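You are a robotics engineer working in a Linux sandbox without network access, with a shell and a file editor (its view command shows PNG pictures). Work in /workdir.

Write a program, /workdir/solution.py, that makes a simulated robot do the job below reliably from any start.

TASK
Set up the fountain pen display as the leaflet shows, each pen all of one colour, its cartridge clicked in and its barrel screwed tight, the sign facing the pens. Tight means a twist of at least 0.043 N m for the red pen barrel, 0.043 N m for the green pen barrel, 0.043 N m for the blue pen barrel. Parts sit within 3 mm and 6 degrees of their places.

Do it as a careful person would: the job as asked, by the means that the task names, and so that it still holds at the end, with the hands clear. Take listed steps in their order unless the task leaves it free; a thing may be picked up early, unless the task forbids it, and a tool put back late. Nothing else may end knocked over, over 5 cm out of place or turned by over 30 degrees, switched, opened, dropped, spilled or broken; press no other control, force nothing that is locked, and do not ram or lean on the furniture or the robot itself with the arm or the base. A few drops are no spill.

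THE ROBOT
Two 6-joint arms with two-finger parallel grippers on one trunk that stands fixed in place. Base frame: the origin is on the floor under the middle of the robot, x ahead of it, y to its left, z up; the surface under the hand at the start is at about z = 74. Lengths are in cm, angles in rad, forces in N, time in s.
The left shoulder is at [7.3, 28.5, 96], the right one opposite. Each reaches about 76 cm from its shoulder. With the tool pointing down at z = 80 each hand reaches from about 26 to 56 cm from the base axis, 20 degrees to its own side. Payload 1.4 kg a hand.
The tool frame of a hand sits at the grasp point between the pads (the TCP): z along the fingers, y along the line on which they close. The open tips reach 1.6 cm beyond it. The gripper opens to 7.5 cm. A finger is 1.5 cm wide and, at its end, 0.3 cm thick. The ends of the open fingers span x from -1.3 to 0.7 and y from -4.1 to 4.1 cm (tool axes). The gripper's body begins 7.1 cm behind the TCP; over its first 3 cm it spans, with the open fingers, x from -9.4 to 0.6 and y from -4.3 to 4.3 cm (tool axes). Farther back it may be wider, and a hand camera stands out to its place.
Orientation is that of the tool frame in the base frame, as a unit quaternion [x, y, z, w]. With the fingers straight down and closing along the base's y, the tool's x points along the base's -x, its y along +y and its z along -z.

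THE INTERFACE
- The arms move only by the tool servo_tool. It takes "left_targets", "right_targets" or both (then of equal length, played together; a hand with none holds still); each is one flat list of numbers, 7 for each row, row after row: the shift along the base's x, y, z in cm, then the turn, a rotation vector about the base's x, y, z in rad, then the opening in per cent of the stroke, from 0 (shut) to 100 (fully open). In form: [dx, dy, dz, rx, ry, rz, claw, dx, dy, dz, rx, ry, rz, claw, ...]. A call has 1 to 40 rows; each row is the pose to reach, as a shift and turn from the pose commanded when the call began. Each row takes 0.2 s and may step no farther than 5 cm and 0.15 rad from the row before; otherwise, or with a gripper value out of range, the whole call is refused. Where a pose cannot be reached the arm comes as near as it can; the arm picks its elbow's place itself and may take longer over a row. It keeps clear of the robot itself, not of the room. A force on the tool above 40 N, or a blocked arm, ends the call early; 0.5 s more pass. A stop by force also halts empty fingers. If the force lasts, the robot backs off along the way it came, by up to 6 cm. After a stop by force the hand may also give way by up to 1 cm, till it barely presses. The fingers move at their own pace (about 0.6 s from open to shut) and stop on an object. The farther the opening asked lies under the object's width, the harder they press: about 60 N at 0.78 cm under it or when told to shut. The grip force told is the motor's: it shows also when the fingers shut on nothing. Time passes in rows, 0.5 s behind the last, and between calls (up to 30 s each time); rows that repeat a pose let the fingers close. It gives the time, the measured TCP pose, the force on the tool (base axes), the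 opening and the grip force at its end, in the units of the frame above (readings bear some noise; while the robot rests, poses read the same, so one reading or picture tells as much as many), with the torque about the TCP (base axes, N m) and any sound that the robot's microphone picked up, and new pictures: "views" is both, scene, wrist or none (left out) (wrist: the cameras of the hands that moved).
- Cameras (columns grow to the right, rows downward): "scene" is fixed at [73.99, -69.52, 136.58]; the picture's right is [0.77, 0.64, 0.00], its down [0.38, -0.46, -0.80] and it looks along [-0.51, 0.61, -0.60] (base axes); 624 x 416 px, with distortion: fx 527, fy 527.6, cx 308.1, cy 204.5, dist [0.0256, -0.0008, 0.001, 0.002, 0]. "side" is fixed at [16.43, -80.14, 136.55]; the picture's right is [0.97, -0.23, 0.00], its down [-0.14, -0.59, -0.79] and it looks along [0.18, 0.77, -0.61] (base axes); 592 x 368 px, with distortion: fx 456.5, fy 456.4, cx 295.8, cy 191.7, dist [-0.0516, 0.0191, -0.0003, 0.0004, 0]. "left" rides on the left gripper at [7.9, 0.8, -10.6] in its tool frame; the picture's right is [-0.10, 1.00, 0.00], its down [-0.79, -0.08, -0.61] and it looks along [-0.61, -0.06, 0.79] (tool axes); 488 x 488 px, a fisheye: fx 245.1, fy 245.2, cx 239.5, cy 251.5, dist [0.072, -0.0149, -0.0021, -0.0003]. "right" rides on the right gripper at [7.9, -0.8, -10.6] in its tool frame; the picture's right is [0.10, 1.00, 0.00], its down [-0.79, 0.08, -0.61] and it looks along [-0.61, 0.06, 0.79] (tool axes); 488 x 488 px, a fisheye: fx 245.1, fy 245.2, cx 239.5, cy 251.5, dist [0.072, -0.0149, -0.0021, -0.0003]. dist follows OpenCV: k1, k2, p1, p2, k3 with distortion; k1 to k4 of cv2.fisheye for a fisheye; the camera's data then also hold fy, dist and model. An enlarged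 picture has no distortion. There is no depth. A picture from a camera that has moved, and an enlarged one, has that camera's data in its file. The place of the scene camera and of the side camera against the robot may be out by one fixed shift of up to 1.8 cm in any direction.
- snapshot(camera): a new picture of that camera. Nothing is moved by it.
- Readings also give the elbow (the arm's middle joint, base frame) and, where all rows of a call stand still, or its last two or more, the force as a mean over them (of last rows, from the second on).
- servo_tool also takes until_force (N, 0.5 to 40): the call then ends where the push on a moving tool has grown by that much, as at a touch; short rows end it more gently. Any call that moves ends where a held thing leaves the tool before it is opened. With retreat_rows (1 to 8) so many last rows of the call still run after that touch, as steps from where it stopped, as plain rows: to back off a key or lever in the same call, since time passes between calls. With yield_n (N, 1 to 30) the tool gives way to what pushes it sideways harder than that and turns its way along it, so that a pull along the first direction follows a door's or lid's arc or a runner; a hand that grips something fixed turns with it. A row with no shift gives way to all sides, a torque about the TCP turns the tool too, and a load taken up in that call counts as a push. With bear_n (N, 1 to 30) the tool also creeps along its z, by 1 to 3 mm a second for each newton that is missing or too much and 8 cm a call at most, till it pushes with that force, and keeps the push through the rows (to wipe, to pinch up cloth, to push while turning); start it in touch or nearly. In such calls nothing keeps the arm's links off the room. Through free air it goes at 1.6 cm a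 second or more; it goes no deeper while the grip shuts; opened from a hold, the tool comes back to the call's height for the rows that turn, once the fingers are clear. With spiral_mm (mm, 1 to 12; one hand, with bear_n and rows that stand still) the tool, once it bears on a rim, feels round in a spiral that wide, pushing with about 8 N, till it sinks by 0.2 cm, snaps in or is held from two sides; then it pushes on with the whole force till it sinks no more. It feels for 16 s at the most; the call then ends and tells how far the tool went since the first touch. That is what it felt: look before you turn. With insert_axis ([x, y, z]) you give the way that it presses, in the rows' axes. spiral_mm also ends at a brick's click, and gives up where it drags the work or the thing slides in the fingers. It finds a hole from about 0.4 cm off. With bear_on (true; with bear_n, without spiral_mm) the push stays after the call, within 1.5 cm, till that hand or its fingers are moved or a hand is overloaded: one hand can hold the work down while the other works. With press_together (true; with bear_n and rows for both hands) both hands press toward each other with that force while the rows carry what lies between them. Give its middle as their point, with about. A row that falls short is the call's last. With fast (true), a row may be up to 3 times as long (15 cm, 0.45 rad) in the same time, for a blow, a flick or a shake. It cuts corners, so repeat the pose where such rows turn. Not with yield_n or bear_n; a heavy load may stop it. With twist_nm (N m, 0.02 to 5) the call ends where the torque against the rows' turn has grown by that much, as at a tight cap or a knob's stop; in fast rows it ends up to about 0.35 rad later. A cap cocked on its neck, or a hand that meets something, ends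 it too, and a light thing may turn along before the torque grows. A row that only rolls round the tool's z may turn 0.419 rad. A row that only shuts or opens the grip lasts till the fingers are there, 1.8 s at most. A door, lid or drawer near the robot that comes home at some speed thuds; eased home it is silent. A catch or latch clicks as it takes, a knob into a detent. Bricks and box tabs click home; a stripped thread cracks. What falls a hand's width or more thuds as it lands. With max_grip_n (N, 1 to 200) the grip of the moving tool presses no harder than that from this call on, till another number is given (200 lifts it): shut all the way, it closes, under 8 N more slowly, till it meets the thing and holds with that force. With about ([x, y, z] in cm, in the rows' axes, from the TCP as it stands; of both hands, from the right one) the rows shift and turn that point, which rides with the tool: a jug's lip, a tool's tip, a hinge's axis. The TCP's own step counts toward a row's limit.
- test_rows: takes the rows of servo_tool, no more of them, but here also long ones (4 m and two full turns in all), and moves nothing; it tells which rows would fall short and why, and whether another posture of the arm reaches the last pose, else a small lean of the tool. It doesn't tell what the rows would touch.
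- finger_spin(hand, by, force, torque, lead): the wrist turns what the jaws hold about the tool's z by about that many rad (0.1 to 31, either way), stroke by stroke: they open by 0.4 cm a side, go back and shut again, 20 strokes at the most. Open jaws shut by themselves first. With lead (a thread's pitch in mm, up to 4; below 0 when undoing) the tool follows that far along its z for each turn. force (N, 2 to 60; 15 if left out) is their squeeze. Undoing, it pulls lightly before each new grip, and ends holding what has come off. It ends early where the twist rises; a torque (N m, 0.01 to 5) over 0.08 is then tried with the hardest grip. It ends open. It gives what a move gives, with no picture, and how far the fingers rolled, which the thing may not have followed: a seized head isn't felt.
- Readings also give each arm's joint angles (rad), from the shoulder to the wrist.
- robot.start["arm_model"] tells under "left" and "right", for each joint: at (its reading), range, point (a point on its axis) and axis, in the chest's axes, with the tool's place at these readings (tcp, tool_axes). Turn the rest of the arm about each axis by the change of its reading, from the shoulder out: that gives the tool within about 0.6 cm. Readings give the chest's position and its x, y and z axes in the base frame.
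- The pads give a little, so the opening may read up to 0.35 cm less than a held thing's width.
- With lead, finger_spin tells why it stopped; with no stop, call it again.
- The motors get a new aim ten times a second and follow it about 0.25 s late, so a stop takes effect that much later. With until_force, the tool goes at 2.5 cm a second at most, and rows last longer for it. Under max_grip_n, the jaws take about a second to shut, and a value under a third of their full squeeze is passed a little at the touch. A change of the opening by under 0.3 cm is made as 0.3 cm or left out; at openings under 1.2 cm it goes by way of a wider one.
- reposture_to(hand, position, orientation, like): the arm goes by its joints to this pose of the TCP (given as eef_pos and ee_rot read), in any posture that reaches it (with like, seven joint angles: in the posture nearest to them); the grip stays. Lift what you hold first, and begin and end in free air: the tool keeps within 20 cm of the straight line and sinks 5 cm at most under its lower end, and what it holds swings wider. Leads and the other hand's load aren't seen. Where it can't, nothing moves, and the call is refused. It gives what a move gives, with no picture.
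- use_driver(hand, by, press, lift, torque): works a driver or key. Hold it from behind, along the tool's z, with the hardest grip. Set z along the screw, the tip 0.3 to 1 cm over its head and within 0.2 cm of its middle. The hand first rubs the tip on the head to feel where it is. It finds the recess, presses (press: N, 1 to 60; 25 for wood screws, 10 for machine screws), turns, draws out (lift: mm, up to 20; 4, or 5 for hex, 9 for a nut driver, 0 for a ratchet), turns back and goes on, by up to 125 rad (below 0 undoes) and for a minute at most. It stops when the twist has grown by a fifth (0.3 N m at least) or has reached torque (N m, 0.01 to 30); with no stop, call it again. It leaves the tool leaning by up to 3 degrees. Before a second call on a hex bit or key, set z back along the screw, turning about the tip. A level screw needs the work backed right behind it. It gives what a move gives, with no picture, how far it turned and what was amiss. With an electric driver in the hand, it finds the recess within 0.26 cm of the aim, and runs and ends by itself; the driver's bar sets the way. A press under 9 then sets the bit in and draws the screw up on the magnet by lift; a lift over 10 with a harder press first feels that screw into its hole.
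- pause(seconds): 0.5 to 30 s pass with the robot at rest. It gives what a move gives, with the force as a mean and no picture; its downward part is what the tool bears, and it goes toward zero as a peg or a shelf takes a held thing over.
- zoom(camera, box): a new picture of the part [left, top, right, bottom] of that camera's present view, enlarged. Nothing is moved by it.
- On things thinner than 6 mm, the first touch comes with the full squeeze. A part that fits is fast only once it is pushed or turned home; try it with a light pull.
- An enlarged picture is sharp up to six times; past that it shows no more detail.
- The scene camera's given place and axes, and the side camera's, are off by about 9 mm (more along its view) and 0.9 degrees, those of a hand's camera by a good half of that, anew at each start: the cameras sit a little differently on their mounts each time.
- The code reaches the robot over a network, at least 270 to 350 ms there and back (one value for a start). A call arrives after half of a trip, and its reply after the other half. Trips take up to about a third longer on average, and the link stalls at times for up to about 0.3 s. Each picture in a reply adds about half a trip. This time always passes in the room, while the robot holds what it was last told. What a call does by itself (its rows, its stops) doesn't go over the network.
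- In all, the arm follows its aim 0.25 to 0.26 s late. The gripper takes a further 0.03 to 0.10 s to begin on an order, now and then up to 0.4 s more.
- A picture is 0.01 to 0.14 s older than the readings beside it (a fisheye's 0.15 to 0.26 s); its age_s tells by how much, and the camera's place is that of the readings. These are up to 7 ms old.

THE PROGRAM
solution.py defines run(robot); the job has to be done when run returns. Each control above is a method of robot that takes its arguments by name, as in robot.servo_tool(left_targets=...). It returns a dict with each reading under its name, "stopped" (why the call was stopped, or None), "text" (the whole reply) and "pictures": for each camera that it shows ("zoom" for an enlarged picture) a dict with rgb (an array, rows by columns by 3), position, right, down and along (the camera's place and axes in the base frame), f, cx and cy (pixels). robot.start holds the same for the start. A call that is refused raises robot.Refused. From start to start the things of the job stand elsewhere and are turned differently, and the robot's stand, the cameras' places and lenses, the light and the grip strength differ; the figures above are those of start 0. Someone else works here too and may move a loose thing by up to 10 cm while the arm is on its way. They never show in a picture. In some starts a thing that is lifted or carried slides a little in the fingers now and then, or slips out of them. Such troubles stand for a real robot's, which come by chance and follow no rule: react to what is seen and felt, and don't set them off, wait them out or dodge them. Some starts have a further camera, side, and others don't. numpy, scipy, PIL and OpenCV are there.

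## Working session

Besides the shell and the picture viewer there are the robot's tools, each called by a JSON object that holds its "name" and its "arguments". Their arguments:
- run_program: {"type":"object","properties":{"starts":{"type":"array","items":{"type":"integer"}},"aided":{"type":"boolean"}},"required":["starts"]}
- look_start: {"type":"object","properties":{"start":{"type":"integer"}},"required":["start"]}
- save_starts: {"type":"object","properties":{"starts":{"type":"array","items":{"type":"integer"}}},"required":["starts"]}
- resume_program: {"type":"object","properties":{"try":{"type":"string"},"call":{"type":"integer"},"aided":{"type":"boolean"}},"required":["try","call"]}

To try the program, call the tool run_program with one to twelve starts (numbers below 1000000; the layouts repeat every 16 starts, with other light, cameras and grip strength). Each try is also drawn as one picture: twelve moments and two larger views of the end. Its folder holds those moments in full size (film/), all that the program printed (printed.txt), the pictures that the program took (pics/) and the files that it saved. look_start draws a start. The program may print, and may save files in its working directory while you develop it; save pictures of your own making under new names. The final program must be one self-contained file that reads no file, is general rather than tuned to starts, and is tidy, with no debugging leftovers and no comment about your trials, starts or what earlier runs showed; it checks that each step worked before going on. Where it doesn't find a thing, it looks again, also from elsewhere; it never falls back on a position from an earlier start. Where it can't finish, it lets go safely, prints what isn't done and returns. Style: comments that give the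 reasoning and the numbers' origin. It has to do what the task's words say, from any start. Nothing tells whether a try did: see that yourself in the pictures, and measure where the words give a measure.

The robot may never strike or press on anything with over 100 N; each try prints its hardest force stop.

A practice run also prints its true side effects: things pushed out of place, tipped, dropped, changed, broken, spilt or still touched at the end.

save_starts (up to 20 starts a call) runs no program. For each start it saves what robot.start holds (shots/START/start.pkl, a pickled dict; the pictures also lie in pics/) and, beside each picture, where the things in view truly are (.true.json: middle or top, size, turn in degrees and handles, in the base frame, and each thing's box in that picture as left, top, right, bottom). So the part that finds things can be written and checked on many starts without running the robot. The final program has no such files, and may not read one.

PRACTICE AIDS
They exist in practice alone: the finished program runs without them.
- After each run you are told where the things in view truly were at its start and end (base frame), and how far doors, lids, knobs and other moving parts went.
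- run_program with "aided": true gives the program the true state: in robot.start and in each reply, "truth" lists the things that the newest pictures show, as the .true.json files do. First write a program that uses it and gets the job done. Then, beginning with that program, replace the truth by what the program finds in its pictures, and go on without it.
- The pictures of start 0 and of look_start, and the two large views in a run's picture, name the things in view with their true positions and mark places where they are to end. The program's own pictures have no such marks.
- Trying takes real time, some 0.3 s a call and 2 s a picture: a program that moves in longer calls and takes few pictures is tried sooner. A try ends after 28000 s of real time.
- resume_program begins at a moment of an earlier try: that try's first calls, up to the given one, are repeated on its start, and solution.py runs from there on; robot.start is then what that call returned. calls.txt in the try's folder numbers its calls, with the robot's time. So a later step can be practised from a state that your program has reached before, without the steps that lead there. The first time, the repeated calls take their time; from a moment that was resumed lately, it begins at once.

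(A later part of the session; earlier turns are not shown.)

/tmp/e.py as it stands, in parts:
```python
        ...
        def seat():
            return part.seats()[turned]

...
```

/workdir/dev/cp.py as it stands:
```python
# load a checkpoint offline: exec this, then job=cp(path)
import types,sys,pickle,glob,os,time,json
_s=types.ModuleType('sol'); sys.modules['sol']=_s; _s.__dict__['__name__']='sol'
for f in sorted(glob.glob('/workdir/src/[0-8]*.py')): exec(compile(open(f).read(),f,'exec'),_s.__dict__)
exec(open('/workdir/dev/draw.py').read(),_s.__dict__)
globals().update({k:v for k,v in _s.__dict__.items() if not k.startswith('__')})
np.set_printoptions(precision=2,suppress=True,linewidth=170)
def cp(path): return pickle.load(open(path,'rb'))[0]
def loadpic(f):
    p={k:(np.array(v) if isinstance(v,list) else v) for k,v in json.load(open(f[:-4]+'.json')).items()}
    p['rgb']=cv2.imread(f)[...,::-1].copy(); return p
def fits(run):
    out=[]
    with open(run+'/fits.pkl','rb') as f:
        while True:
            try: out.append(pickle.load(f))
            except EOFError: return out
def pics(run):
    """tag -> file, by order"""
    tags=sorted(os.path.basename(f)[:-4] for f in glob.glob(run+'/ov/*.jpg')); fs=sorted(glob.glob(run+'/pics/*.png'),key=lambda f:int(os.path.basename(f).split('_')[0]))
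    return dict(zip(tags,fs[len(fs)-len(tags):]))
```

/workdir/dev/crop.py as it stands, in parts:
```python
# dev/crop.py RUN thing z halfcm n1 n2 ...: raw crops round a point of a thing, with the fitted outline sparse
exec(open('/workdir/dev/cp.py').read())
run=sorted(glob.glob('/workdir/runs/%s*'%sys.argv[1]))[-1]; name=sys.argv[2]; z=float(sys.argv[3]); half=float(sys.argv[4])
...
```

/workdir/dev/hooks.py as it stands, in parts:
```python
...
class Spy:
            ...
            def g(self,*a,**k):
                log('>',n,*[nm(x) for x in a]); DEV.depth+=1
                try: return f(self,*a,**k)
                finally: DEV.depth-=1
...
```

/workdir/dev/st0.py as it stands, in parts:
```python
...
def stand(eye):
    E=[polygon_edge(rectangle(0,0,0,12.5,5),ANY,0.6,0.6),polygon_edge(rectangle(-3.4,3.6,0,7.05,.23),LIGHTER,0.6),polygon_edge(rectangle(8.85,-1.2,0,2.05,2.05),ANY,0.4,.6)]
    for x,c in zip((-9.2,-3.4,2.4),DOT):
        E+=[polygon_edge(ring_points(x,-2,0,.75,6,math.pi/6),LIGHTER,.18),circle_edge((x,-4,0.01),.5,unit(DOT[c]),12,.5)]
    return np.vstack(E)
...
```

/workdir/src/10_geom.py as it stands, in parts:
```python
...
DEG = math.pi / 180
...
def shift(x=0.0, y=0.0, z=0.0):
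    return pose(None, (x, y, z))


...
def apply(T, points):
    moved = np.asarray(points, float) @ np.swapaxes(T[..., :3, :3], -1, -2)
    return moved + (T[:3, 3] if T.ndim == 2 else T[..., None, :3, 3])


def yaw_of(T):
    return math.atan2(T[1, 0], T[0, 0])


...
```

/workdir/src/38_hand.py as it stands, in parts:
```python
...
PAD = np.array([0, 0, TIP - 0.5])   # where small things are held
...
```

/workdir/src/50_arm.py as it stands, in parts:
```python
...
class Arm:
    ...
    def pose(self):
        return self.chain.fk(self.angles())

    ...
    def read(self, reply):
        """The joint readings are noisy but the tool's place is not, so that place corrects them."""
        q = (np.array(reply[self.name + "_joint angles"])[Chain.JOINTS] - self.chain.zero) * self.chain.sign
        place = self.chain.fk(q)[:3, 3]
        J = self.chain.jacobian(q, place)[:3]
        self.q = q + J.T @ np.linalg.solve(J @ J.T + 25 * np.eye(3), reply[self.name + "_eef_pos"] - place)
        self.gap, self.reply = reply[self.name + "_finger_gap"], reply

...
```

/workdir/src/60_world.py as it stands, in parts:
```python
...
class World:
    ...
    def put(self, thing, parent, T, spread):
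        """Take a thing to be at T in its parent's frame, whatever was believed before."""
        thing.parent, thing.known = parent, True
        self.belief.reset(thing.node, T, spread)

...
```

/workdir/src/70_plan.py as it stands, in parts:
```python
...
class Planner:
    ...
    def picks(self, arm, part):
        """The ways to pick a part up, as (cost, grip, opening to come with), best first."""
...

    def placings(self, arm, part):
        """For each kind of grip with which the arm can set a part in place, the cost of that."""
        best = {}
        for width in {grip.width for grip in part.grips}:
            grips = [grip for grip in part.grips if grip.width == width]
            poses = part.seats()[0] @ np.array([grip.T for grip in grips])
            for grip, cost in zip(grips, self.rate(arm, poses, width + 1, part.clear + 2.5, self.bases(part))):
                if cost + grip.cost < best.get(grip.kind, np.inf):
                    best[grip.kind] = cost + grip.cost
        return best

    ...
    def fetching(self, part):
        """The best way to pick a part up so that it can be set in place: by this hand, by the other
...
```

{"name": "run_program", "arguments": {"starts": [33,34,35,39,41,44,47,38]}}

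```text
start 33: the program ran to its end; ended at 1759 s after 838 calls; force stops 0; side effects: none; picture: runs/029_start33/film.png
truly, at the start (base frame, cm): wooden pen stand middle [48.4, -2.3, 76.0], turned -171.0 degrees; red nib unit middle [51.0, 33.9, 74.7], turned -141.0 degrees; green nib unit middle [41.9, 18.3, 74.7], turned -32.0 degrees; blue nib unit middle [63.5, 15.2, 74.7], turned -118.0 degrees; header sign middle [55.9, 19.5, 80.6], turned -86.0 degrees; square ink bottle middle [64.3, -37.7, 76.8], turned -3.0 degrees; red ink cartridge middle [42.2, -32.0, 76.9], turned -119.0 degrees; red pen barrel middle [49.9, -30.4, 80.2], turned -119.0 degrees; green ink cartridge middle [47.2, -22.9, 76.9], turned -119.0 degrees; green pen barrel middle [52.4, -25.8, 80.2], turned -119.0 degrees; blue ink cartridge middle [44.7, -27.5, 76.9], turned -119.0 degrees; blue pen barrel middle [47.4, -34.9, 80.2], turned -119.0 degrees; nib holder middle [52.3, 19.3, 75.9], turned -86.0 degrees; barrel holder middle [47.3, -28.9, 75.8], turned -119.0 degrees
truly, at the end (base frame, cm): wooden pen stand middle [48.4, -2.3, 76.0], turned -171.0 degrees; red nib unit middle [57.2, 1.1, 77.8], turned -114.0 degrees; green nib unit middle [51.4, 0.2, 77.8], turned -55.0 degrees; blue nib unit middle [45.7, -0.7, 77.8], turned -115.0 degrees; header sign middle [52.3, -5.4, 80.5], turned -171.0 degrees; square ink bottle middle [39.5, -2.5, 79.6], turned 10.0 degrees; red pen barrel middle [57.2, 1.1, 84.0], turned -43.0 degrees; green pen barrel middle [51.4, 0.2, 84.0], turned -14.0 degrees; blue ink cartridge middle [45.7, -0.7, 81.7], turned -57.0 degrees; blue pen barrel middle [45.7, -0.7, 84.0], turned 20.0 degrees; barrel holder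 middle [47.2, -28.9, 75.8], turned -119.0 degrees
Trouble: the green barrel does not sit right.
The display is set up.
calls 838 pics 386 t 1759 cpu 82

start 34: the program ran to its end; ended at 2213 s after 1069 calls; force stops 0; side effects: none; picture: runs/029_start34/film.png
truly, at the start (base frame, cm): wooden pen stand middle [58.4, 11.3, 76.0], turned 96.0 degrees; red nib unit middle [39.8, 36.9, 74.7], turned -75.0 degrees; green nib unit middle [55.5, 46.2, 74.7], turned 168.0 degrees; blue nib unit middle [41.8, 48.8, 74.7], turned 130.0 degrees; header sign middle [52.4, 40.4, 80.6], turned -85.0 degrees; square ink bottle middle [59.9, -16.3, 76.8], turned 174.0 degrees; red ink cartridge middle [41.8, -18.8, 76.9], turned -101.0 degrees; red pen barrel middle [48.6, -14.8, 80.2], turned -101.0 degrees; green ink cartridge middle [43.7, -8.6, 76.9], turned -101.0 degrees; green pen barrel middle [49.6, -9.7, 80.2], turned -101.0 degrees; blue ink cartridge middle [42.7, -13.7, 76.9], turned -101.0 degrees; blue pen barrel middle [47.7, -20.0, 80.2], turned -101.0 degrees; nib holder middle [48.7, 40.0, 75.9], turned -85.0 degrees; barrel holder middle [45.7, -14.3, 75.8], turned -101.0 degrees
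truly, at the end (base frame, cm): wooden pen stand middle [58.4, 11.3, 76.0], turned 96.0 degrees; red nib unit middle [61.3, 2.3, 77.8], turned -141.0 degrees; green nib unit middle [60.7, 8.1, 77.8], turned -88.0 degrees; blue nib unit middle [60.1, 13.9, 77.8], turned -84.0 degrees; header sign middle [55.1, 7.6, 80.5], turned 96.0 degrees; square ink bottle middle [58.8, 20.2, 79.6], turned -174.0 degrees; red ink cartridge middle [61.3, 2.3, 81.7], turned -54.0 degrees; red pen barrel middle [61.3, 2.3, 84.1], turned 69.0 degrees; green ink cartridge middle [60.7, 8.1, 81.7], turned -47.0 degrees; green pen barrel middle [60.7, 8.1, 84.0], turned -31.0 degrees; blue ink cartridge middle [60.8, 10.3, 78.4], turned -93.0 degrees; blue pen barrel middle [47.6, -19.9, 80.2], turned -100.0 degrees; nib holder middle [48.6, 40.0, 75.9], turned -84.0 degrees
Trouble: the right arm cannot reach along its way.
Trouble: the left hand shut to 0.00 cm on the green nib unit.
Trouble: something is in the way of the left hand.
Trouble: something is in the way of the left hand.
Trouble: something is in the way of the left hand.
Trouble: the left hand shut to 0.00 cm on the green nib unit.
Trouble: the left arm did not get there: stopped in row 6 (left hand): the held thing left the tool; the commanded pose is now the measured one.
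Trouble: no free way for the left arm.
Trouble: the green nib unit is not where it was.
Trouble: the right hand shut to 1.43 cm on the green nib unit.
Trouble: the left arm did not get there: stopped in row 18 (left hand): the held thing left the tool; the commanded pose is now the measured one.
Trouble: cannot find the blue cartridge.
Trouble: cannot find the blue cartridge.
Trouble: cannot find the blue cartridge.
Trouble: the left arm did not get there: no room.
Trouble: the left arm did not get there: no room.
Trouble: the red barrel is not between the fingers.
Trouble: the left arm did not get there: no room.
Trouble: the green barrel does not go into its place.
Not done: blue cartridge, blue barrel.
calls 1069 pics 492 t 2213 cpu 111

start 35: the program ran to its end; ended at 1787 s after 835 calls; force stops 0; side effects: none; picture: runs/029_start35/film.png
truly, at the start (base frame, cm): wooden pen stand middle [46.5, -5.0, 76.0], turned -90.0 degrees; red nib unit middle [54.2, 4.8, 74.7], turned 160.0 degrees; green nib unit middle [38.4, -9.4, 74.7], turned 2.0 degrees; blue nib unit middle [45.5, 20.1, 74.7], turned -29.0 degrees; header sign middle [37.8, 25.3, 80.6], turned -61.0 degrees; square ink bottle middle [31.3, -22.6, 76.8], turned -129.0 degrees; red ink cartridge middle [46.7, -39.9, 76.9], turned -109.0 degrees; red pen barrel middle [54.0, -36.9, 80.2], turned -109.0 degrees; green ink cartridge middle [50.1, -30.1, 76.9], turned -109.0 degrees; green pen barrel middle [55.7, -32.0, 80.2], turned -109.0 degrees; blue ink cartridge middle [48.4, -35.0, 76.9], turned -109.0 degrees; blue pen barrel middle [52.3, -41.8, 80.2], turned -109.0 degrees; nib holder middle [34.6, 23.5, 75.9], turned -61.0 degrees; barrel holder middle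 [51.2, -36.0, 75.8], turned -109.0 degrees
truly, at the end (base frame, cm): wooden pen stand middle [46.5, -5.0, 76.0], turned -90.0 degrees; red nib unit middle [44.5, 4.2, 77.8], turned 145.0 degrees; green nib unit middle [44.5, -1.6, 77.8], turned 27.0 degrees; blue nib unit middle [44.5, -7.4, 77.8], turned 85.0 degrees; header sign middle [50.0, -1.6, 80.6], turned -90.0 degrees; square ink bottle middle [45.3, -13.8, 79.6], turned 91.0 degrees; red pen barrel middle [44.5, 4.2, 84.0], turned 10.0 degrees; green pen barrel middle [44.5, -1.6, 84.0], turned -31.0 degrees; blue pen barrel middle [44.5, -7.4, 84.0], turned 13.0 degrees; nib holder middle [34.6, 23.5, 75.9], turned -60.0 degrees; barrel holder middle [51.1, -35.9, 75.8], turned -109.0 degrees
The display is set up.
calls 835 pics 393 t 1787 cpu 84

start 39: the program ran to its end; ended at 2287 s after 1239 calls; force stops 0; side effects: none; picture: runs/029_start39/film.png
truly, at the start (base frame, cm): wooden pen stand middle [56.1, 2.4, 76.0], turned -171.0 degrees; red nib unit middle [49.5, 30.7, 74.7], turned 94.0 degrees; green nib unit middle [49.7, -8.9, 74.7], turned -176.0 degrees; blue nib unit middle [54.2, 31.9, 74.7], turned 140.0 degrees; header sign middle [65.3, 24.0, 80.6], turned -83.0 degrees; square ink bottle middle [42.6, -19.7, 76.8], turned -27.0 degrees; red ink cartridge middle [49.0, -38.5, 76.9], turned -90.0 degrees; red pen barrel middle [55.0, -33.2, 80.2], turned -90.0 degrees; green ink cartridge middle [49.0, -28.1, 76.9], turned -90.0 degrees; green pen barrel middle [55.0, -28.0, 80.2], turned -90.0 degrees; blue ink cartridge middle [49.0, -33.3, 76.9], turned -90.0 degrees; blue pen barrel middle [55.0, -38.4, 80.2], turned -90.0 degrees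; barrel holder middle [52.0, -33.2, 75.8], turned -90.0 degrees; nib holder middle [61.7, 23.5, 75.9], turned -83.0 degrees
truly, at the end (base frame, cm): wooden pen stand middle [56.1, 2.4, 76.0], turned -171.0 degrees; red nib unit middle [44.0, 33.8, 74.7], turned -72.0 degrees; green nib unit middle [59.2, 4.9, 77.8], turned -54.0 degrees; blue nib unit middle [53.5, 4.1, 77.8], turned -51.0 degrees; header sign middle [60.1, -0.8, 80.5], turned -171.0 degrees; square ink bottle middle [47.2, 2.4, 79.6], turned 8.0 degrees; red ink cartridge middle [45.2, 30.1, 74.9], turned -2.0 degrees; red pen barrel middle [55.1, -33.2, 80.2], turned -90.0 degrees; green ink cartridge middle [59.2, 4.9, 81.7], turned 24.0 degrees; green pen barrel middle [59.2, 4.9, 84.0], turned 5.0 degrees; blue ink cartridge middle [52.1, 4.8, 78.4], turned -24.0 degrees; blue pen barrel middle [55.1, -38.4, 80.2], turned -90.0 degrees; barrel holder middle [52.1, -33.2, 75.8], turned -90.0 degrees
Trouble: the red cartridge does not go into its place.
Trouble: the right arm did not get there: no room.
Trouble: the left arm did not get there: stopped in row 2 (left hand): the arm was blocked; the commanded pose is now the measured one.
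Trouble: something is in the way of the left hand.
Trouble: the left hand shut to 1.45 cm on the red cartridge.
Trouble: the left hand shut to 1.45 cm on the red cartridge.
Trouble: the red cartridge is not where it was.
Trouble: the right arm cannot reach along its way.
Trouble: cannot find the blue cartridge.
Trouble: the red cartridge is not where it was.
Trouble: the red cartridge is not where it was.
Trouble: the left hand shut to 1.43 cm on the red cartridge.
Trouble: the red cartridge is not where it was.
Trouble: the red cartridge is not where it was.
Trouble: the left hand shut to 1.45 cm on the red cartridge.
Trouble: cannot find the red cartridge.
Trouble: cannot find the blue cartridge.
Trouble: cannot find the blue cartridge.
Trouble: the right arm cannot reach along its way.
Trouble: the green barrel does not go into its place.
Trouble: the bottle is not where it was.
Not done: red cartridge, blue cartridge, red barrel, blue barrel.
calls 1239 pics 635 t 2287 cpu 145

start 41: the program ran to its end; ended at 1624 s after 770 calls; force stops 0; side effects: none; picture: runs/029_start41/film.png
truly, at the start (base frame, cm): wooden pen stand middle [45.4, -8.0, 76.0], turned -27.0 degrees; red nib unit middle [26.3, -5.6, 74.7], turned 48.0 degrees; green nib unit middle [62.3, 27.2, 74.7], turned 99.0 degrees; blue nib unit middle [35.5, 20.0, 74.7], turned 8.0 degrees; header sign middle [55.0, 24.3, 80.6], turned -91.0 degrees; square ink bottle middle [32.1, -25.8, 76.8], turned -20.0 degrees; red ink cartridge middle [44.2, -39.2, 76.9], turned -106.0 degrees; red pen barrel middle [51.4, -35.8, 80.2], turned -106.0 degrees; green ink cartridge middle [47.0, -29.2, 76.9], turned -106.0 degrees; green pen barrel middle [52.8, -30.8, 80.2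], turned -106.0 degrees; blue ink cartridge middle [45.6, -34.2, 76.9], turned -106.0 degrees; blue pen barrel middle [50.0, -40.8, 80.2], turned -106.0 degrees; nib holder middle [51.3, 24.4, 75.9], turned -91.0 degrees; barrel holder middle [48.5, -35.0, 75.8], turned -106.0 degrees
truly, at the end (base frame, cm): wooden pen stand middle [45.4, -8.0, 76.0], turned -27.0 degrees; red nib unit middle [36.3, -5.6, 77.8], turned -91.0 degrees; green nib unit middle [41.4, -8.3, 77.8], turned 29.0 degrees; blue nib unit middle [46.6, -10.9, 77.8], turned 29.0 degrees; header sign middle [36.4, 42.5, 74.2], turned 45.0 degrees; square ink bottle middle [32.1, -25.8, 76.8], turned -20.0 degrees; red ink cartridge middle [36.3, -5.6, 81.7], turned -46.0 degrees; red pen barrel middle [36.3, -5.6, 84.0], turned 26.0 degrees; green ink cartridge middle [41.4, -8.3, 81.7], turned -61.0 degrees; green pen barrel middle [41.4, -8.3, 84.0], turned 27.0 degrees; blue ink cartridge middle [46.6, -10.9, 81.7], turned -63.0 degrees; blue pen barrel middle [46.6, -10.9, 84.0], turned 16.0 degrees; barrel holder middle [48.5, -35.0, 75.8], turned -106.0 degrees; nib holder middle [51.4, 24.4, 75.9], turned -91.0 degrees
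Trouble: no hand gets a good hold of the sign.
Trouble: no hand gets a good hold of the sign.
Trouble: no hand gets a good hold of the sign.
Trouble: no hand gets a good hold of the sign.
Trouble: no hand gets a good hold of the sign.
Trouble: no hand gets a good hold of the sign.
Trouble: no hand gets a good hold of the sign.
EXC ValueError('zero-size array to reduction operation maximum which has no identity')
calls 770 pics 361 t 1623 cpu 73

start 44: the program ran to its end; ended at 1865 s after 867 calls; force stops 0; side effects: none; picture: runs/029_start44/film.png
truly, at the start (base frame, cm): wooden pen stand middle [47.3, -7.5, 76.0], turned -83.0 degrees; red nib unit middle [64.7, -4.9, 74.7], turned -121.0 degrees; green nib unit middle [52.9, 17.9, 74.7], turned -3.0 degrees; blue nib unit middle [51.8, 35.3, 74.7], turned 30.0 degrees; header sign middle [48.0, 16.4, 80.6], turned -106.0 degrees; square ink bottle middle [59.0, -13.8, 76.8], turned -165.0 degrees; red ink cartridge middle [56.3, -40.8, 76.9], turned -79.0 degrees; red pen barrel middle [61.2, -34.6, 80.2], turned -79.0 degrees; green ink cartridge middle [54.3, -30.6, 76.9], turned -79.0 degrees; green pen barrel middle [60.2, -29.5, 80.2], turned -79.0 degrees; blue ink cartridge middle [55.3, -35.7, 76.9], turned -79.0 degrees; blue pen barrel middle [62.2, -39.7, 80.2], turned -79.0 degrees; nib holder middle [44.4, 17.4, 75.9], turned -106.0 degrees; barrel holder middle [58.3, -35.1, 75.8], turned -79.0 degrees
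truly, at the end (base frame, cm): wooden pen stand middle [47.3, -7.5, 76.0], turned -83.0 degrees; red nib unit middle [44.1, 1.3, 77.8], turned -26.0 degrees; green nib unit middle [44.8, -4.4, 77.8], turned -26.0 degrees; blue nib unit middle [45.6, -10.2, 77.8], turned 93.0 degrees; header sign middle [50.2, -3.7, 80.5], turned -83.0 degrees; square ink bottle middle [47.2, -16.4, 79.6], turned -83.0 degrees; red ink cartridge middle [44.1, 1.3, 81.7], turned -48.0 degrees; red pen barrel middle [44.1, 1.3, 84.0], turned -81.0 degrees; green ink cartridge middle [44.8, -4.4, 81.7], turned -53.0 degrees; green pen barrel middle [44.8, -4.4, 84.0], turned 23.0 degrees; blue ink cartridge middle [45.6, -10.2, 81.7], turned -75.0 degrees; blue pen barrel middle [45.6, -10.2, 84.0], turned -24.0 degrees; barrel holder middle [58.2, -35.0, 75.8], turned -79.0 degrees
Trouble: the red barrel rests on the cartridge.
Trouble: the green barrel does not go into its place.
The display is set up.
calls 867 pics 418 t 1865 cpu 91

start 47: the program ran to its end; ended at 1663 s after 804 calls; force stops 0; side effects: none; picture: runs/029_start47/film.png
truly, at the start (base frame, cm): wooden pen stand middle [42.6, -8.6, 76.0], turned 173.0 degrees; red nib unit middle [39.8, 32.5, 74.7], turned -63.0 degrees; green nib unit middle [42.4, 6.0, 74.7], turned 134.0 degrees; blue nib unit middle [36.1, 32.4, 74.7], turned -50.0 degrees; header sign middle [54.4, 20.9, 80.6], turned -87.0 degrees; square ink bottle middle [31.2, -38.1, 76.8], turned 146.0 degrees; red ink cartridge middle [48.4, -33.4, 76.9], turned -104.0 degrees; red pen barrel middle [55.4, -29.8, 80.2], turned -104.0 degrees; green ink cartridge middle [50.8, -23.3, 76.9], turned -104.0 degrees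; green pen barrel middle [56.7, -24.8, 80.2], turned -104.0 degrees; blue ink cartridge middle [49.6, -28.4, 76.9], turned -104.0 degrees; blue pen barrel middle [54.2, -34.9, 80.2], turned -104.0 degrees; nib holder middle [50.7, 20.7, 75.9], turned -87.0 degrees; barrel holder middle [52.5, -29.1, 75.8], turned -104.0 degrees
truly, at the end (base frame, cm): wooden pen stand middle [42.6, -8.6, 76.0], turned 173.0 degrees; red nib unit middle [52.0, -7.7, 77.8], turned -131.0 degrees; green nib unit middle [46.2, -7.0, 77.8], turned -71.0 degrees; blue nib unit middle [40.5, -6.3, 77.8], turned 50.0 degrees; header sign middle [54.0, 4.1, 74.2], turned 153.0 degrees; square ink bottle middle [31.2, -38.1, 76.8], turned 146.0 degrees; red ink cartridge middle [52.0, -7.7, 81.7], turned -70.0 degrees; red pen barrel middle [52.0, -7.7, 84.0], turned -38.0 degrees; green ink cartridge middle [46.2, -7.0, 81.7], turned -80.0 degrees; green pen barrel middle [46.2, -7.0, 84.0], turned -39.0 degrees; blue ink cartridge middle [40.5, -6.3, 81.7], turned -54.0 degrees; blue pen barrel middle [40.5, -6.3, 84.0], turned 37.0 degrees; barrel holder middle [52.5, -29.1, 75.8], turned -104.0 degrees
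Trouble: the right hand shut to 0.00 cm on the green nib unit.
Trouble: the blue nib unit is not where it was.
Trouble: no hand gets a good hold of the sign.
Trouble: no hand gets a good hold of the sign.
Trouble: no hand gets a good hold of the sign.
Trouble: no hand gets a good hold of the sign.
Trouble: no hand gets a good hold of the sign.
Trouble: no hand gets a good hold of the sign.
Trouble: no hand gets a good hold of the sign.
EXC ValueError('zero-size array to reduction operation maximum which has no identity')
calls 804 pics 370 t 1662 cpu 82

start 38: the program ran to its end; ended at 1909 s after 873 calls; force stops 0; side effects: none; picture: runs/029_start38/film.png
truly, at the start (base frame, cm): wooden pen stand middle [54.3, -4.4, 76.0], turned 101.0 degrees; red nib unit middle [44.1, 15.7, 74.7], turned -155.0 degrees; green nib unit middle [48.0, 33.8, 74.7], turned 88.0 degrees; blue nib unit middle [54.3, 20.1, 74.7], turned -165.0 degrees; header sign middle [65.0, 21.9, 80.6], turned -72.0 degrees; square ink bottle middle [40.3, -17.0, 76.8], turned -165.0 degrees; red ink cartridge middle [43.1, -37.9, 76.9], turned -100.0 degrees; red pen barrel middle [49.8, -33.7, 80.2], turned -100.0 degrees; green ink cartridge middle [44.8, -27.6, 76.9], turned -100.0 degrees; green pen barrel middle [50.7, -28.6, 80.2], turned -100.0 degrees; blue ink cartridge middle [43.9, -32.7, 76.9], turned -100.0 degrees; blue pen barrel middle [49.0, -38.9, 80.2], turned -100.0 degrees; barrel holder middle [46.9, -33.2, 75.8], turned -100.0 degrees; nib holder middle [61.5, 20.8, 75.9], turned -72.0 degrees
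truly, at the end (base frame, cm): wooden pen stand middle [54.3, -4.4, 76.0], turned 101.0 degrees; red nib unit middle [58.0, -13.0, 77.8], turned 39.0 degrees; green nib unit middle [56.9, -7.3, 77.8], turned 42.0 degrees; blue nib unit middle [55.7, -1.7, 77.8], turned 37.0 degrees; header sign middle [40.7, -53.0, 74.2], turned 134.0 degrees; square ink bottle middle [40.3, -17.0, 76.8], turned -165.0 degrees; red pen barrel middle [58.0, -13.0, 84.0], turned 9.0 degrees; green pen barrel middle [56.9, -7.3, 84.0], turned 10.0 degrees; blue pen barrel middle [55.7, -1.7, 84.0], turned 21.0 degrees; barrel holder middle [46.9, -33.2, 75.8], turned -100.0 degrees
Trouble: the left arm cannot reach along its way.
Trouble: the red barrel does not go into its place.
Trouble: the red barrel does not sit right.
Trouble: the right arm cannot reach along its way.
Trouble: the right hand cannot set the sign in place.
Trouble: no hand gets a good hold of the sign.
Trouble: no hand gets a good hold of the sign.
Trouble: no hand gets a good hold of the sign.
Trouble: no hand gets a good hold of the sign.
Trouble: no hand gets a good hold of the sign.
Trouble: no hand gets a good hold of the sign.
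EXC ValueError('zero-size array to reduction operation maximum which has no identity')
calls 873 pics 377 t 1908 cpu 79
```

```bash
cd /workdir; dev/L 029_start41 'persist sign' | head -60; tail -32 runs/029_start41/log.txt | grep -v ' = ' | cut -c1-160; grep -A22 Traceback runs/029_start41/log.txt | grep -v '\^' | tail -12
```

```text
/workdir/runs/029_start41
 716 1518 > persist sign
 716 1518 > install sign
 716 1518 > fetch sign
 716 1518 > pick left sign grip(tilt 20 w 0.40 span 0.65 c 1.5) 2.15
 716 1518 > reach_for left sign grip(tilt 20 w 0.40 span 0.65 c 1.5) 2.15
 717 1527 left 31 rows at [54.2 25 90.4] miss mm [1.5 0.6 3] q [0 -10 7 -12 -5 -9]
 718 1527 left sees stand 0.82/97 su 1.2 d [-0.6 1.2 -0] r [-0.1 -0 -0.1]
 718 1527 left sees barrel holder 0.89/26 su 0.8 d [0.1 -0.2 -0] r [-0 0 0]
 718 1527 left sees nib holder 1.00/213 su 2.7 d [-0.3 1.4 0.5] r [-0 0.1 -0]
 718 1527 left sees sign 0.97/138 su 0.8 d [0.1 0 0.1] r [0.3 0.1 0.1]
 718 1527 > close_in left [0 0 1.6] 0.25
 719 1530 left 8 rows at [54.2 24.9 87] miss mm [0.5 -0.3 4.3] q [-1 -5 -8 10 -1 5]
 720 1530 left sees nib holder 0.97/196 su 0.8 d [-0.1 0.2 0.3] r [-0 -0 -0]
 720 1530 left sees sign 0.96/138 su 2.1 d [-0.2 0.1 0.1] r [-0.3 -0.1 -0]
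 721 1533 left 7 rows at [54.2 24.9 86.6] miss mm [0.7 -0.1 0.3] q [0 -4 6 -9 0 -4]
 722 1533 left sees nib holder 0.97/195 su 1.6 d [-0 0.4 0.2] r [-0 -0 -0]
 722 1533 left sees sign 0.96/138 su 1.7 d [-0.1 0.1 0.1] r [-0.1 -0 0]
 723 1536 left 6 rows at [54.1 25 83.9] miss mm [-0.5 0.9 0.6] q [3 -4 6 -2 3 4]
 723 1536 > shut_on left sign grip(tilt 20 w 0.40 span 0.65 c 1.5)
 724 1538 left grip (0, 50) -> gap 0.32 force 57.6
 725 1541 left 11 rows at [53.3 25 88] miss mm [-3.4 0.2 -10.3] q [1 15 12 -3 4 6]
 726 1541 left sees stand 0.95/56 su 0.8 d [-0.1 -0.7 0.1] r [0.1 0 -0]
 726 1541 left sees nib holder 0.96/209 su 0.5 d [0.1 0.1 0.2] r [0 -0 -0]
 726 1541 left sees sign 0.98/105 su 0.2 d [-0.2 0.1 0.1] r [0.1 -0.2 -0.2]
 726 1541 > hand_over left sign
 726 1541 TROUBLE no hand gets a good hold of the sign
 726 1541 > recover sign 1
 726 1541 > free_hands sign
 726 1541 > back_off left
 729 1546 left 10 rows at [53.2 25 92.8] miss mm [-1.3 0.7 -2.6] q [1 -6 21 -12 0 0]
 729 1546 > follow_stand
 730 1546 scene sees stand 1.00/189 su 0.6 d [-0 -0 0] r [0 0 -0]
 730 1546 > install sign
 730 1546 > fetch sign
 730 1546 > hand_over left sign
 730 1546 TROUBLE no hand gets a good hold of the sign
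 730 1546 > recover sign 2
 730 1546 > free_hands sign
 730 1546 > back_off left
 731 1548 > follow_stand
 732 1548 scene sees stand 1.00/189 su 0.6 d [-0 -0 0] r [0 0 -0]
 732 1548 > install sign
 732 1548 > fetch sign
 732 1548 > hand_over left sign
 732 1548 TROUBLE no hand gets a good hold of the sign
 732 1548 > recover sign 3
 732 1548 > free_hands sign
 732 1548 > back_off left
 733 1550 > follow_stand
 734 1550 scene sees stand 1.00/189 su 0.6 d [-0 -0 0] r [0 0 -0]
 734 1550 > calibrate left
 734 1550 > go_and_see left [44.51 -7.63 76.01]
 735 1554 left 11 rows at [44 1 98.3] miss mm [-0.8 0.7 -5.6] q [-1 5 9 -3 -6 0]
 736 1554 > recognise left <sol.View object at 0x7f5ed30a3cf0> stand
 736 1554 left sees stand 1.00/196 su 0.2 d [-1 1.3 1.4] r [-0.1 -0 -0.1]
 736 1554 left sees barrel holder 0.90/137 su 1.0 d [-0.3 -0.4 -0] r [-0.1 0.1 -0.1]
 737 1554 left sees barrel holder 0.97/132 su 1.8 d [0.3 0.5 0] r [0.1 -0.1 0.1]
 737 1554 left sees stand 1.00/197 su 1.7 d [0.2 0.2 -0] r [0 0 -0]
 737 1554 > go_and_see left [50.45 24.74 75.89]
  File "solution.py", line 2077, in <genexpr>
    if any(search(eye) for eye in world.fixed):
           ~~~~~~^^^^^
  File "solution.py", line 2070, in search
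    if self.spot(eye, view, thing):
       ~~~~~~~~~^^^^^^^^^^^^^^^^^^
  File "solution.py", line 2052, in spot
    for x, y, yaw, _ in self.world.candidates(eye, view, thing, 2):
                        ~~~~~~~~~~~~~~~~~~~~~^^^^^^^^^^^^^^^^^^^^^
  File "solution.py", line 1629, in candidates
                           ~~~~~~~~~~~~~~~~~~~~~~~~~~~~~~~~~~~~~~~~~~~~~~~~~~^^
    return umr_maximum(a, axis, None, out, keepdims, initial, where)
ValueError: zero-size array to reduction operation maximum which has no identity

    def main(robot): _run(robot)
  File "solution.py", line 2694, in run
    job.work()
  File "solution.py", line 2683, in work
    self.persist(part)
  File "solution.py", line 2823, in persist
    _per(self,part); save(self,str(len(self.done)))
  File "solution.py", line 2738, in g
    try: return f(self,*a,**k)
  File "solution.py", line 2664, in persist
    self.try_to(self.free_hands)
  File "solution.py", line 2645, in try_to
```

```bash
cd /workdir && dev/L 029_start38 'persist sign' | grep -v "sees nib holder\|sees barrel holder" | head -75; dev/L 029_start47 'persist sign' | head -24
```

```text
/workdir/runs/029_start38
 790 1725 > persist sign
 790 1725 > install sign
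 790 1725 > fetch sign
 790 1725 > pick left sign grip(tilt 68 w 0.40 span 0.65 c 4.5) 2.15
 790 1725 > reach_for left sign grip(tilt 68 w 0.40 span 0.65 c 4.5) 2.15
 791 1733 right 24 rows at [23 -49.9 99.3] miss mm [0.1 0.8 3.1] q [-2 -5 -7 8 -7 -3]
 792 1740 left 19 rows at [63.3 29.4 90] miss mm [0.4 5.4 4.5] q [9 2 -21 23 2 14]
 793 1740 left MISSES stand 0.80/230
 793 1740 left sees sign 0.95/138 su 1.9 d [-0.3 0 -0] r [-1.4 -0.1 0.1]
 793 1740 > close_in left [0 0 1.6] 0.25
 794 1743 left 8 rows at [63.6 29 86.2] miss mm [3.1 -0.1 2.3] q [-2 9 -27 7 -3 -6]
 795 1743 left sees stand 0.90/232 su 2.0 d [0.7 0.5 0.3] r [-0.2 0 -0]
 795 1743 left sees sign 0.99/96 su 1.2 d [-0 0.3 0] r [-0.2 -0 0]
 796 1746 left 7 rows at [63.3 29.1 83.1] miss mm [0.4 0.9 1] q [1 1 -5 5 1 7]
 796 1746 > shut_on left sign grip(tilt 68 w 0.40 span 0.65 c 4.5)
 797 1748 left grip (0, 50) -> gap 0.32 force 53.6
 798 1752 left 12 rows at [62.9 29 87.2] miss mm [-1.5 0.5 -13.6] q [2 29 -5 3 3 8]
 799 1752 left sees stand 1.00/178 su 0.8 d [-0.1 0.3 0.3] r [-0.1 0 -0]
 799 1752 left MISSES nib holder 0.30/99
 799 1752 left sees sign 0.93/94 su 1.6 d [0.2 0.9 2.2] r [-0.2 -0.4 0.2]
 799 1752 > hand_over left sign
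 800 1760 left 26 rows at [45.1 -10.6 84.6] miss mm [10.6 -6.4 25.7] q [9 -40 3 -37 25 17]
 801 1760 left sees stand 1.00/21 su 0.8 d [-0.1 1 0.7] r [0 0.1 -0]
 801 1760 left sees sign 0.89/97 su 1.1 d [-0 -0.3 0.6] r [0.1 -0.3 0.2]
 803 1767 right 16 rows at [44.1 -24.7 87.4] miss mm [-0.9 -0.9 0.1] q [2 1 -3 6 10 7]
 804 1767 left sees stand 1.00/18 su 0.7 d [-0 0 0.1] r [-0 -0 -0]
 804 1767 left sees sign 0.90/97 su 1.3 d [0 -0.5 0.5] r [-0.2 -0.2 0.2]
 805 1767 right sees stand 0.99/96 su 1.3 d [2.1 -1.6 0.4] r [0.3 0 -0]
 805 1767 right MISSES barrel holder 0.28/25
 805 1767 right sees sign 0.92/170 su 1.8 d [-0.3 -1.4 -0.4] r [0.1 0 -0.1]
 805 1767 > close_in right [-0.11 -0.51 1.51] 0.15
 806 1772 right 9 rows at [44.5 -23.5 83.7] miss mm [0.1 0.3 2] q [1 -8 4 -2 0 -1]
 807 1772 right sees stand 1.00/86 su 1.7 d [0.9 0.8 0.3] r [-0 -0.1 0.1]
 807 1772 right MISSES barrel holder 0.28/29
 807 1772 right sees sign 0.84/165 su 1.8 d [0.1 0 -0.1] r [0 0 -0.1]
 807 1772 > close_in right [-0.22 -1.03 3.02] 0.12
 808 1775 right 10 rows at [44.8 -22.6 81.1] miss mm [1.1 0.8 0.3] q [-1 1 -3 -1 -5 3]
 809 1775 right sees stand 1.00/74 su 0.6 d [0.1 0.2 0] r [-0 -0 0]
 809 1775 right MISSES barrel holder 0.23/30
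 809 1775 right sees sign 0.93/141 su 1.7 d [0.1 0 -0.1] r [0.1 0 0]
 810 1779 right 13 rows at [44.8 -22.6 81] miss mm [1.1 0.3 -0.2] q [-1 3 -4 1 -2 -6]
 811 1779 right sees stand 1.00/73 su 0.8 d [0.3 -0.2 0.1] r [0 -0 0]
 811 1779 right MISSES barrel holder 0.28/29
 811 1779 right sees sign 0.91/140 su 2.3 d [0.3 0.1 -0.2] r [0 -0 -0]
 811 1779 > shut_on right sign grip(tilt -0 w 0.40 span 0.40 c 1.0)
 812 1782 right grip (0, 50) -> gap 0.30 force 54.5
 812 1782 > let_go left 1.00
 813 1783 left grip (1.3,) -> gap 1.31 force 0.5
 814 1786 left 11 rows at [44.2 -6.5 85.9] miss mm [-5.1 4.6 -11.6] q [-3 3 31 -11 -17 -4]
 815 1786 right sees stand 0.99/101 su 1.1 d [-0.2 -0.2 -0.2] r [-0 0 -0]
 815 1786 right MISSES barrel holder 0.22/27
 815 1786 right sees sign 1.00/51 su 0.9 d [-0.2 -1.1 0.2] r [-0 -0.8 -0.4]
 815 1786 > set_in right sign
 816 1794 left 27 rows at [23.2 49.5 98.8] miss mm [1.8 -5.4 -1.6] q [-18 -8 16 -4 -3 -16]
 816 1794 TROUBLE the right hand cannot set the sign in place
 816 1794 > recover sign 1
 816 1794 > free_hands sign
 816 1794 > back_off right
 819 1799 right 11 rows at [44.5 -22.4 85.5] miss mm [-3.2 0.9 -5.1] q [4 11 4 2 0 3]
 819 1799 > follow_stand
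 820 1799 scene sees stand 1.00/66 su 0.4 d [-0 0 -0] r [0 -0 -0]
 820 1799 > install sign
 820 1799 > fetch sign
 820 1799 > hand_over right sign
 820 1799 TROUBLE no hand gets a good hold of the sign
 820 1799 > recover sign 2
 820 1799 > free_hands sign
 820 1799 > back_off right
 823 1804 right 10 rows at [44.2 -22.4 90.1] miss mm [-2.8 0.4 -4.7] q [2 9 6 1 0 2]
 823 1804 > follow_stand
 824 1804 scene sees stand 1.00/65 su 0.4 d [0 -0 0] r [-0 -0 -0]
 824 1804 > install sign
 824 1804 > fetch sign
 824 1804 > hand_over right sign
/workdir/runs/029_start47
 749 1546 > persist sign
 749 1546 > install sign
 749 1546 > fetch sign
 749 1546 > pick left sign grip(tilt 20 w 0.40 span 0.65 c 2.4) 2.15
 749 1546 > reach_for left sign grip(tilt 20 w 0.40 span 0.65 c 2.4) 2.15
 750 1553 left 15 rows at [53.8 15.8 90.3] miss mm [-0.3 0.4 1.9] q [2 -6 4 0 3 -1]
 751 1553 left sees nib holder 0.99/209 su 2.1 d [-2.9 1.1 -0.2] r [0.5 -0 -0]
 751 1553 left sees sign 0.98/131 su 1.7 d [0.2 -0 0] r [-0.5 0 -0]
 751 1553 > close_in left [0 0 1.6] 0.25
 752 1556 left 8 rows at [54 15.7 86.7] miss mm [1.7 -0.3 1.6] q [2 9 -23 12 4 3]
 753 1556 left sees nib holder 0.99/166 su 2.0 d [-0.6 1.2 -0.1] r [0.1 0 -0]
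 753 1556 left sees sign 0.96/130 su 1.9 d [0.1 0.1 0] r [-0.2 0 0]
 754 1559 left 8 rows at [53.7 15.8 86.1] miss mm [-1.2 1.2 -4.6] q [0 4 11 -7 -4 2]
 755 1559 left sees nib holder 0.99/160 su 1.7 d [0 0.6 -0.2] r [-0 0 -0]
 755 1559 left sees sign 0.97/137 su 1.7 d [0.1 0.1 0.1] r [-0.1 0 0]
 756 1562 left 9 rows at [53.8 15.7 86.5] miss mm [0 -0.1 -0.6] q [-1 4 -4 3 -3 0]
 757 1562 left sees nib holder 0.99/162 su 1.4 d [-0.4 0.1 -0.1] r [0 -0 -0]
 757 1562 left sees sign 0.96/134 su 1.8 d [0 0 0.1] r [-0 0 0]
 758 1565 left 6 rows at [53.9 15.9 84] miss mm [0.4 1.6 2.5] q [5 -6 1 0 4 7]
 758 1565 > shut_on left sign grip(tilt 20 w 0.40 span 0.65 c 2.4)
 759 1566 left grip (0, 50) -> gap 0.33 force 53.3
 760 1569 left 11 rows at [53.3 15.9 89.6] miss mm [0.4 0.4 3.1] q [4 -12 10 -8 9 5]
 761 1569 left sees nib holder 1.00/131 su 3.1 d [-2.3 -0.3 0.3] r [0.4 -0.1 0.3]
```

```bash
cd /workdir && ls runs/029_start41/*.pkl; cat > /tmp/t2.py <<'E'
exec(open('/workdir/dev/cp.py').read())
def gd(g): return '(x%.1f h%d t%.0f)'%(apply(g.T,PAD)[0], g.T[1,1]>0, math.degrees(math.atan2(-g.T[2,0],-g.T[2,2])))
for run in ('029_start41','029_start47','029_start38','029_start33','029_start35','029_start44'):
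    job=cp(f'/workdir/runs/{run}/cp_8.pkl'); w=job.world; p=job.planner; sign=w.sign
    for b in w.barrels.values():
        if b.parent is not b.base: w.put(b,b.base,b.seat@shift(z=-0.3),1e-6*np.eye(6))
    print(run,'stand',w.stand.pose()[:2,3],yaw_of(w.stand.pose())/DEG)
    for arm in w.arms:
        pl=p.placings(arm,sign); pk=p.picks(arm,sign)
        print(' ',arm.name,'placings',len(pl),*['%s%.1f'%(gd(g),pl[g.kind]) for g in sorted([g for g in sign.grips if g.kind in pl],key=lambda g:pl[g.kind])[:7]])
        print('    picks',len(pk),*['%s%.1f'%(gd(g),c) for c,g,o in pk[:6]])
    plan=p.fetching(sign); print('  plan',plan and (plan[0].name,gd(plan[2]),plan[2].kind in p.placings(plan[0],sign)))
E
python /tmp/t2.py
```

```text
runs/029_start41/cp_0.pkl
runs/029_start41/cp_1.pkl
runs/029_start41/cp_2.pkl
runs/029_start41/cp_3.pkl
runs/029_start41/cp_4.pkl
runs/029_start41/cp_5.pkl
runs/029_start41/cp_6.pkl
runs/029_start41/cp_7.pkl
runs/029_start41/cp_8.pkl
runs/029_start41/cp_9.pkl
runs/029_start41/fits.pkl
029_start41 stand [44.4  -7.54] -26.933116911859607
  left placings 25 (x0.2 h1 t20)0.1 (x0.1 h1 t30)0.2 (x-2.9 h1 t10)0.3 (x-2.8 h1 t20)0.5 (x3.2 h1 t20)0.6 (x-5.4 h1 t30)1.0 (x5.6 h1 t30)1.0
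    picks 245 (x0.1 h1 t10)1.5 (x-0.1 h0 t10)1.5 (x0.2 h1 t20)1.5 (x-0.2 h0 t20)1.5 (x3.1 h1 t30)1.6 (x0.1 h1 t-0)1.7
  right placings 38 (x0.2 h1 t20)0.1 (x0.1 h1 t30)0.2 (x-2.9 h1 t10)0.3 (x3.1 h1 t10)0.3 (x3.2 h1 t20)0.3 (x0.1 h1 t10)0.4 (x-2.8 h1 t20)0.5
    picks 9 (x5.7 h0 t68)4.6 (x5.7 h0 t59)5.4 (x5.7 h0 t68)5.5 (x3.2 h0 t59)6.3 (x5.7 h0 t59)6.4 (x5.6 h0 t52)6.4
  plan ('left', '(x0.2 h1 t20)', True)
029_start47 stand [41.77 -7.99] 172.9669562469482
  left placings 15 (x5.4 h0 t30)1.0 (x5.5 h0 t38)1.3 (x5.5 h0 t45)1.6 (x3.1 h0 t52)1.6 (x-0.0 h0 t38)1.6 (x3.2 h0 t59)1.8 (x5.6 h0 t52)2.0
    picks 268 (x0.1 h1 t30)0.2 (x0.2 h1 t20)0.4 (x0.0 h1 t38)0.4 (x-2.9 h1 t30)0.4 (x-2.8 h1 t20)0.5 (x3.1 h1 t30)0.5
  right placings 31 (x-0.2 h0 t20)0.1 (x-0.1 h0 t30)0.2 (x2.9 h0 t10)0.3 (x-3.1 h0 t10)0.3 (x-0.1 h0 t10)0.4 (x2.8 h0 t20)0.4 (x-3.2 h0 t20)0.6
    picks 16 (x5.7 h0 t68)4.4 (x5.7 h0 t68)4.5 (x5.7 h0 t59)5.0 (x3.2 h0 t59)5.2 (x5.7 h0 t59)5.3 (x5.7 h0 t68)5.5
  plan ('left', '(x5.3 h0 t20)', True)
029_start38 stand [54.64 -3.87] 101.49137333168052
  left placings 11 (x5.4 h0 t30)1.0 (x5.5 h0 t38)1.3 (x3.1 h0 t52)1.5 (x5.5 h0 t45)1.6 (x3.2 h0 t59)1.8 (x5.6 h0 t52)2.0 (x3.0 h0 t45)2.2
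    picks 81 (x-3.0 h1 t38)3.2 (x-0.0 h1 t45)3.2 (x0.0 h1 t38)3.3 (x-0.2 h1 t59)3.4 (x-3.0 h1 t45)3.5 (x-2.9 h1 t30)3.5
  right placings 29 (x0.1 h1 t30)0.3 (x0.2 h1 t20)0.7 (x-2.8 h1 t20)0.8 (x-3.1 h0 t-0)0.9 (x-2.9 h1 t10)1.0 (x-0.1 h0 t-0)1.0 (x-5.4 h1 t30)1.1
    picks 0
  plan ('left', '(x-5.8 h1 t78)', False)
029_start33 stand [49.6 -1.2] -170.34233778584476
  left placings 10 (x5.5 h0 t38)1.3 (x5.4 h0 t30)1.5 (x5.5 h0 t45)1.6 (x3.2 h0 t59)1.9 (x5.6 h0 t52)2.0 (x3.1 h0 t52)2.2 (x5.7 h0 t59)2.4
    picks 206 (x0.2 h1 t20)1.5 (x-0.1 h0 t-0)1.7 (x0.1 h1 t30)1.7 (x-2.9 h1 t10)1.8 (x-2.8 h1 t20)1.8 (x-3.1 h0 t10)1.8
  right placings 19 (x-0.1 h0 t30)0.3 (x-0.2 h0 t20)0.6 (x2.8 h0 t20)0.6 (x5.4 h0 t30)1.1 (x5.4 h0 t10)1.1 (x5.3 h0 t20)1.2 (x5.5 h0 t38)1.3
    picks 0
  plan ('left', '(x-0.1 h1 t52)', False)
029_start35 stand [46.32 -4.64] -89.62026445028243
  left placings 19 (x0.1 h1 t30)0.2 (x-5.3 h1 t20)1.0 (x-5.4 h1 t30)1.0 (x-2.8 h1 t20)1.1 (x-5.5 h1 t38)1.3 (x-5.5 h1 t45)1.6 (x-2.9 h1 t30)1.6
    picks 366 (x0.1 h1 t10)0.0 (x0.2 h1 t20)0.0 (x0.1 h1 t-0)0.2 (x0.1 h1 t30)0.2 (x-2.9 h1 t10)0.3 (x-2.8 h1 t20)0.3
  right placings 24 (x-0.1 h0 t30)0.3 (x5.4 h0 t30)1.0 (x2.8 h0 t20)1.0 (x5.3 h0 t20)1.2 (x5.5 h0 t38)1.3 (x5.5 h0 t45)1.6 (x3.1 h0 t52)1.6
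    picks 23 (x3.2 h0 t59)4.7 (x3.1 h0 t52)4.8 (x0.2 h0 t59)4.8 (x3.0 h0 t45)4.9 (x0.1 h0 t52)5.1 (x5.7 h0 t59)5.1
  plan ('left', '(x0.1 h1 t30)', True)
029_start44 stand [47.77 -7.38] -83.10361813383864
  left placings 11 (x0.1 h1 t30)0.8 (x-5.4 h1 t30)1.2 (x-5.5 h1 t38)1.3 (x-5.5 h1 t45)1.6 (x-5.3 h1 t20)1.7 (x-2.9 h1 t30)1.7 (x-5.6 h1 t52)2.0
    picks 262 (x0.1 h1 t10)0.0 (x-0.1 h0 t10)0.0 (x0.2 h1 t20)0.0 (x-0.2 h0 t20)0.1 (x0.1 h1 t-0)0.2 (x-0.1 h0 t-0)0.2
  right placings 24 (x-0.1 h0 t30)0.2 (x2.8 h0 t20)0.8 (x3.1 h1 t-0)0.8 (x5.4 h0 t30)1.0 (x5.3 h0 t20)1.2 (x-0.2 h0 t20)1.3 (x5.5 h0 t38)1.3
    picks 16 (x-5.3 h0 t59)2.4 (x5.4 h0 t30)3.5 (x5.4 h0 t30)3.7 (x-5.3 h0 t59)3.9 (x-5.4 h0 t52)4.1 (x-5.4 h0 t52)4.4
  plan ('left', '(x0.1 h1 t30)', True)
```

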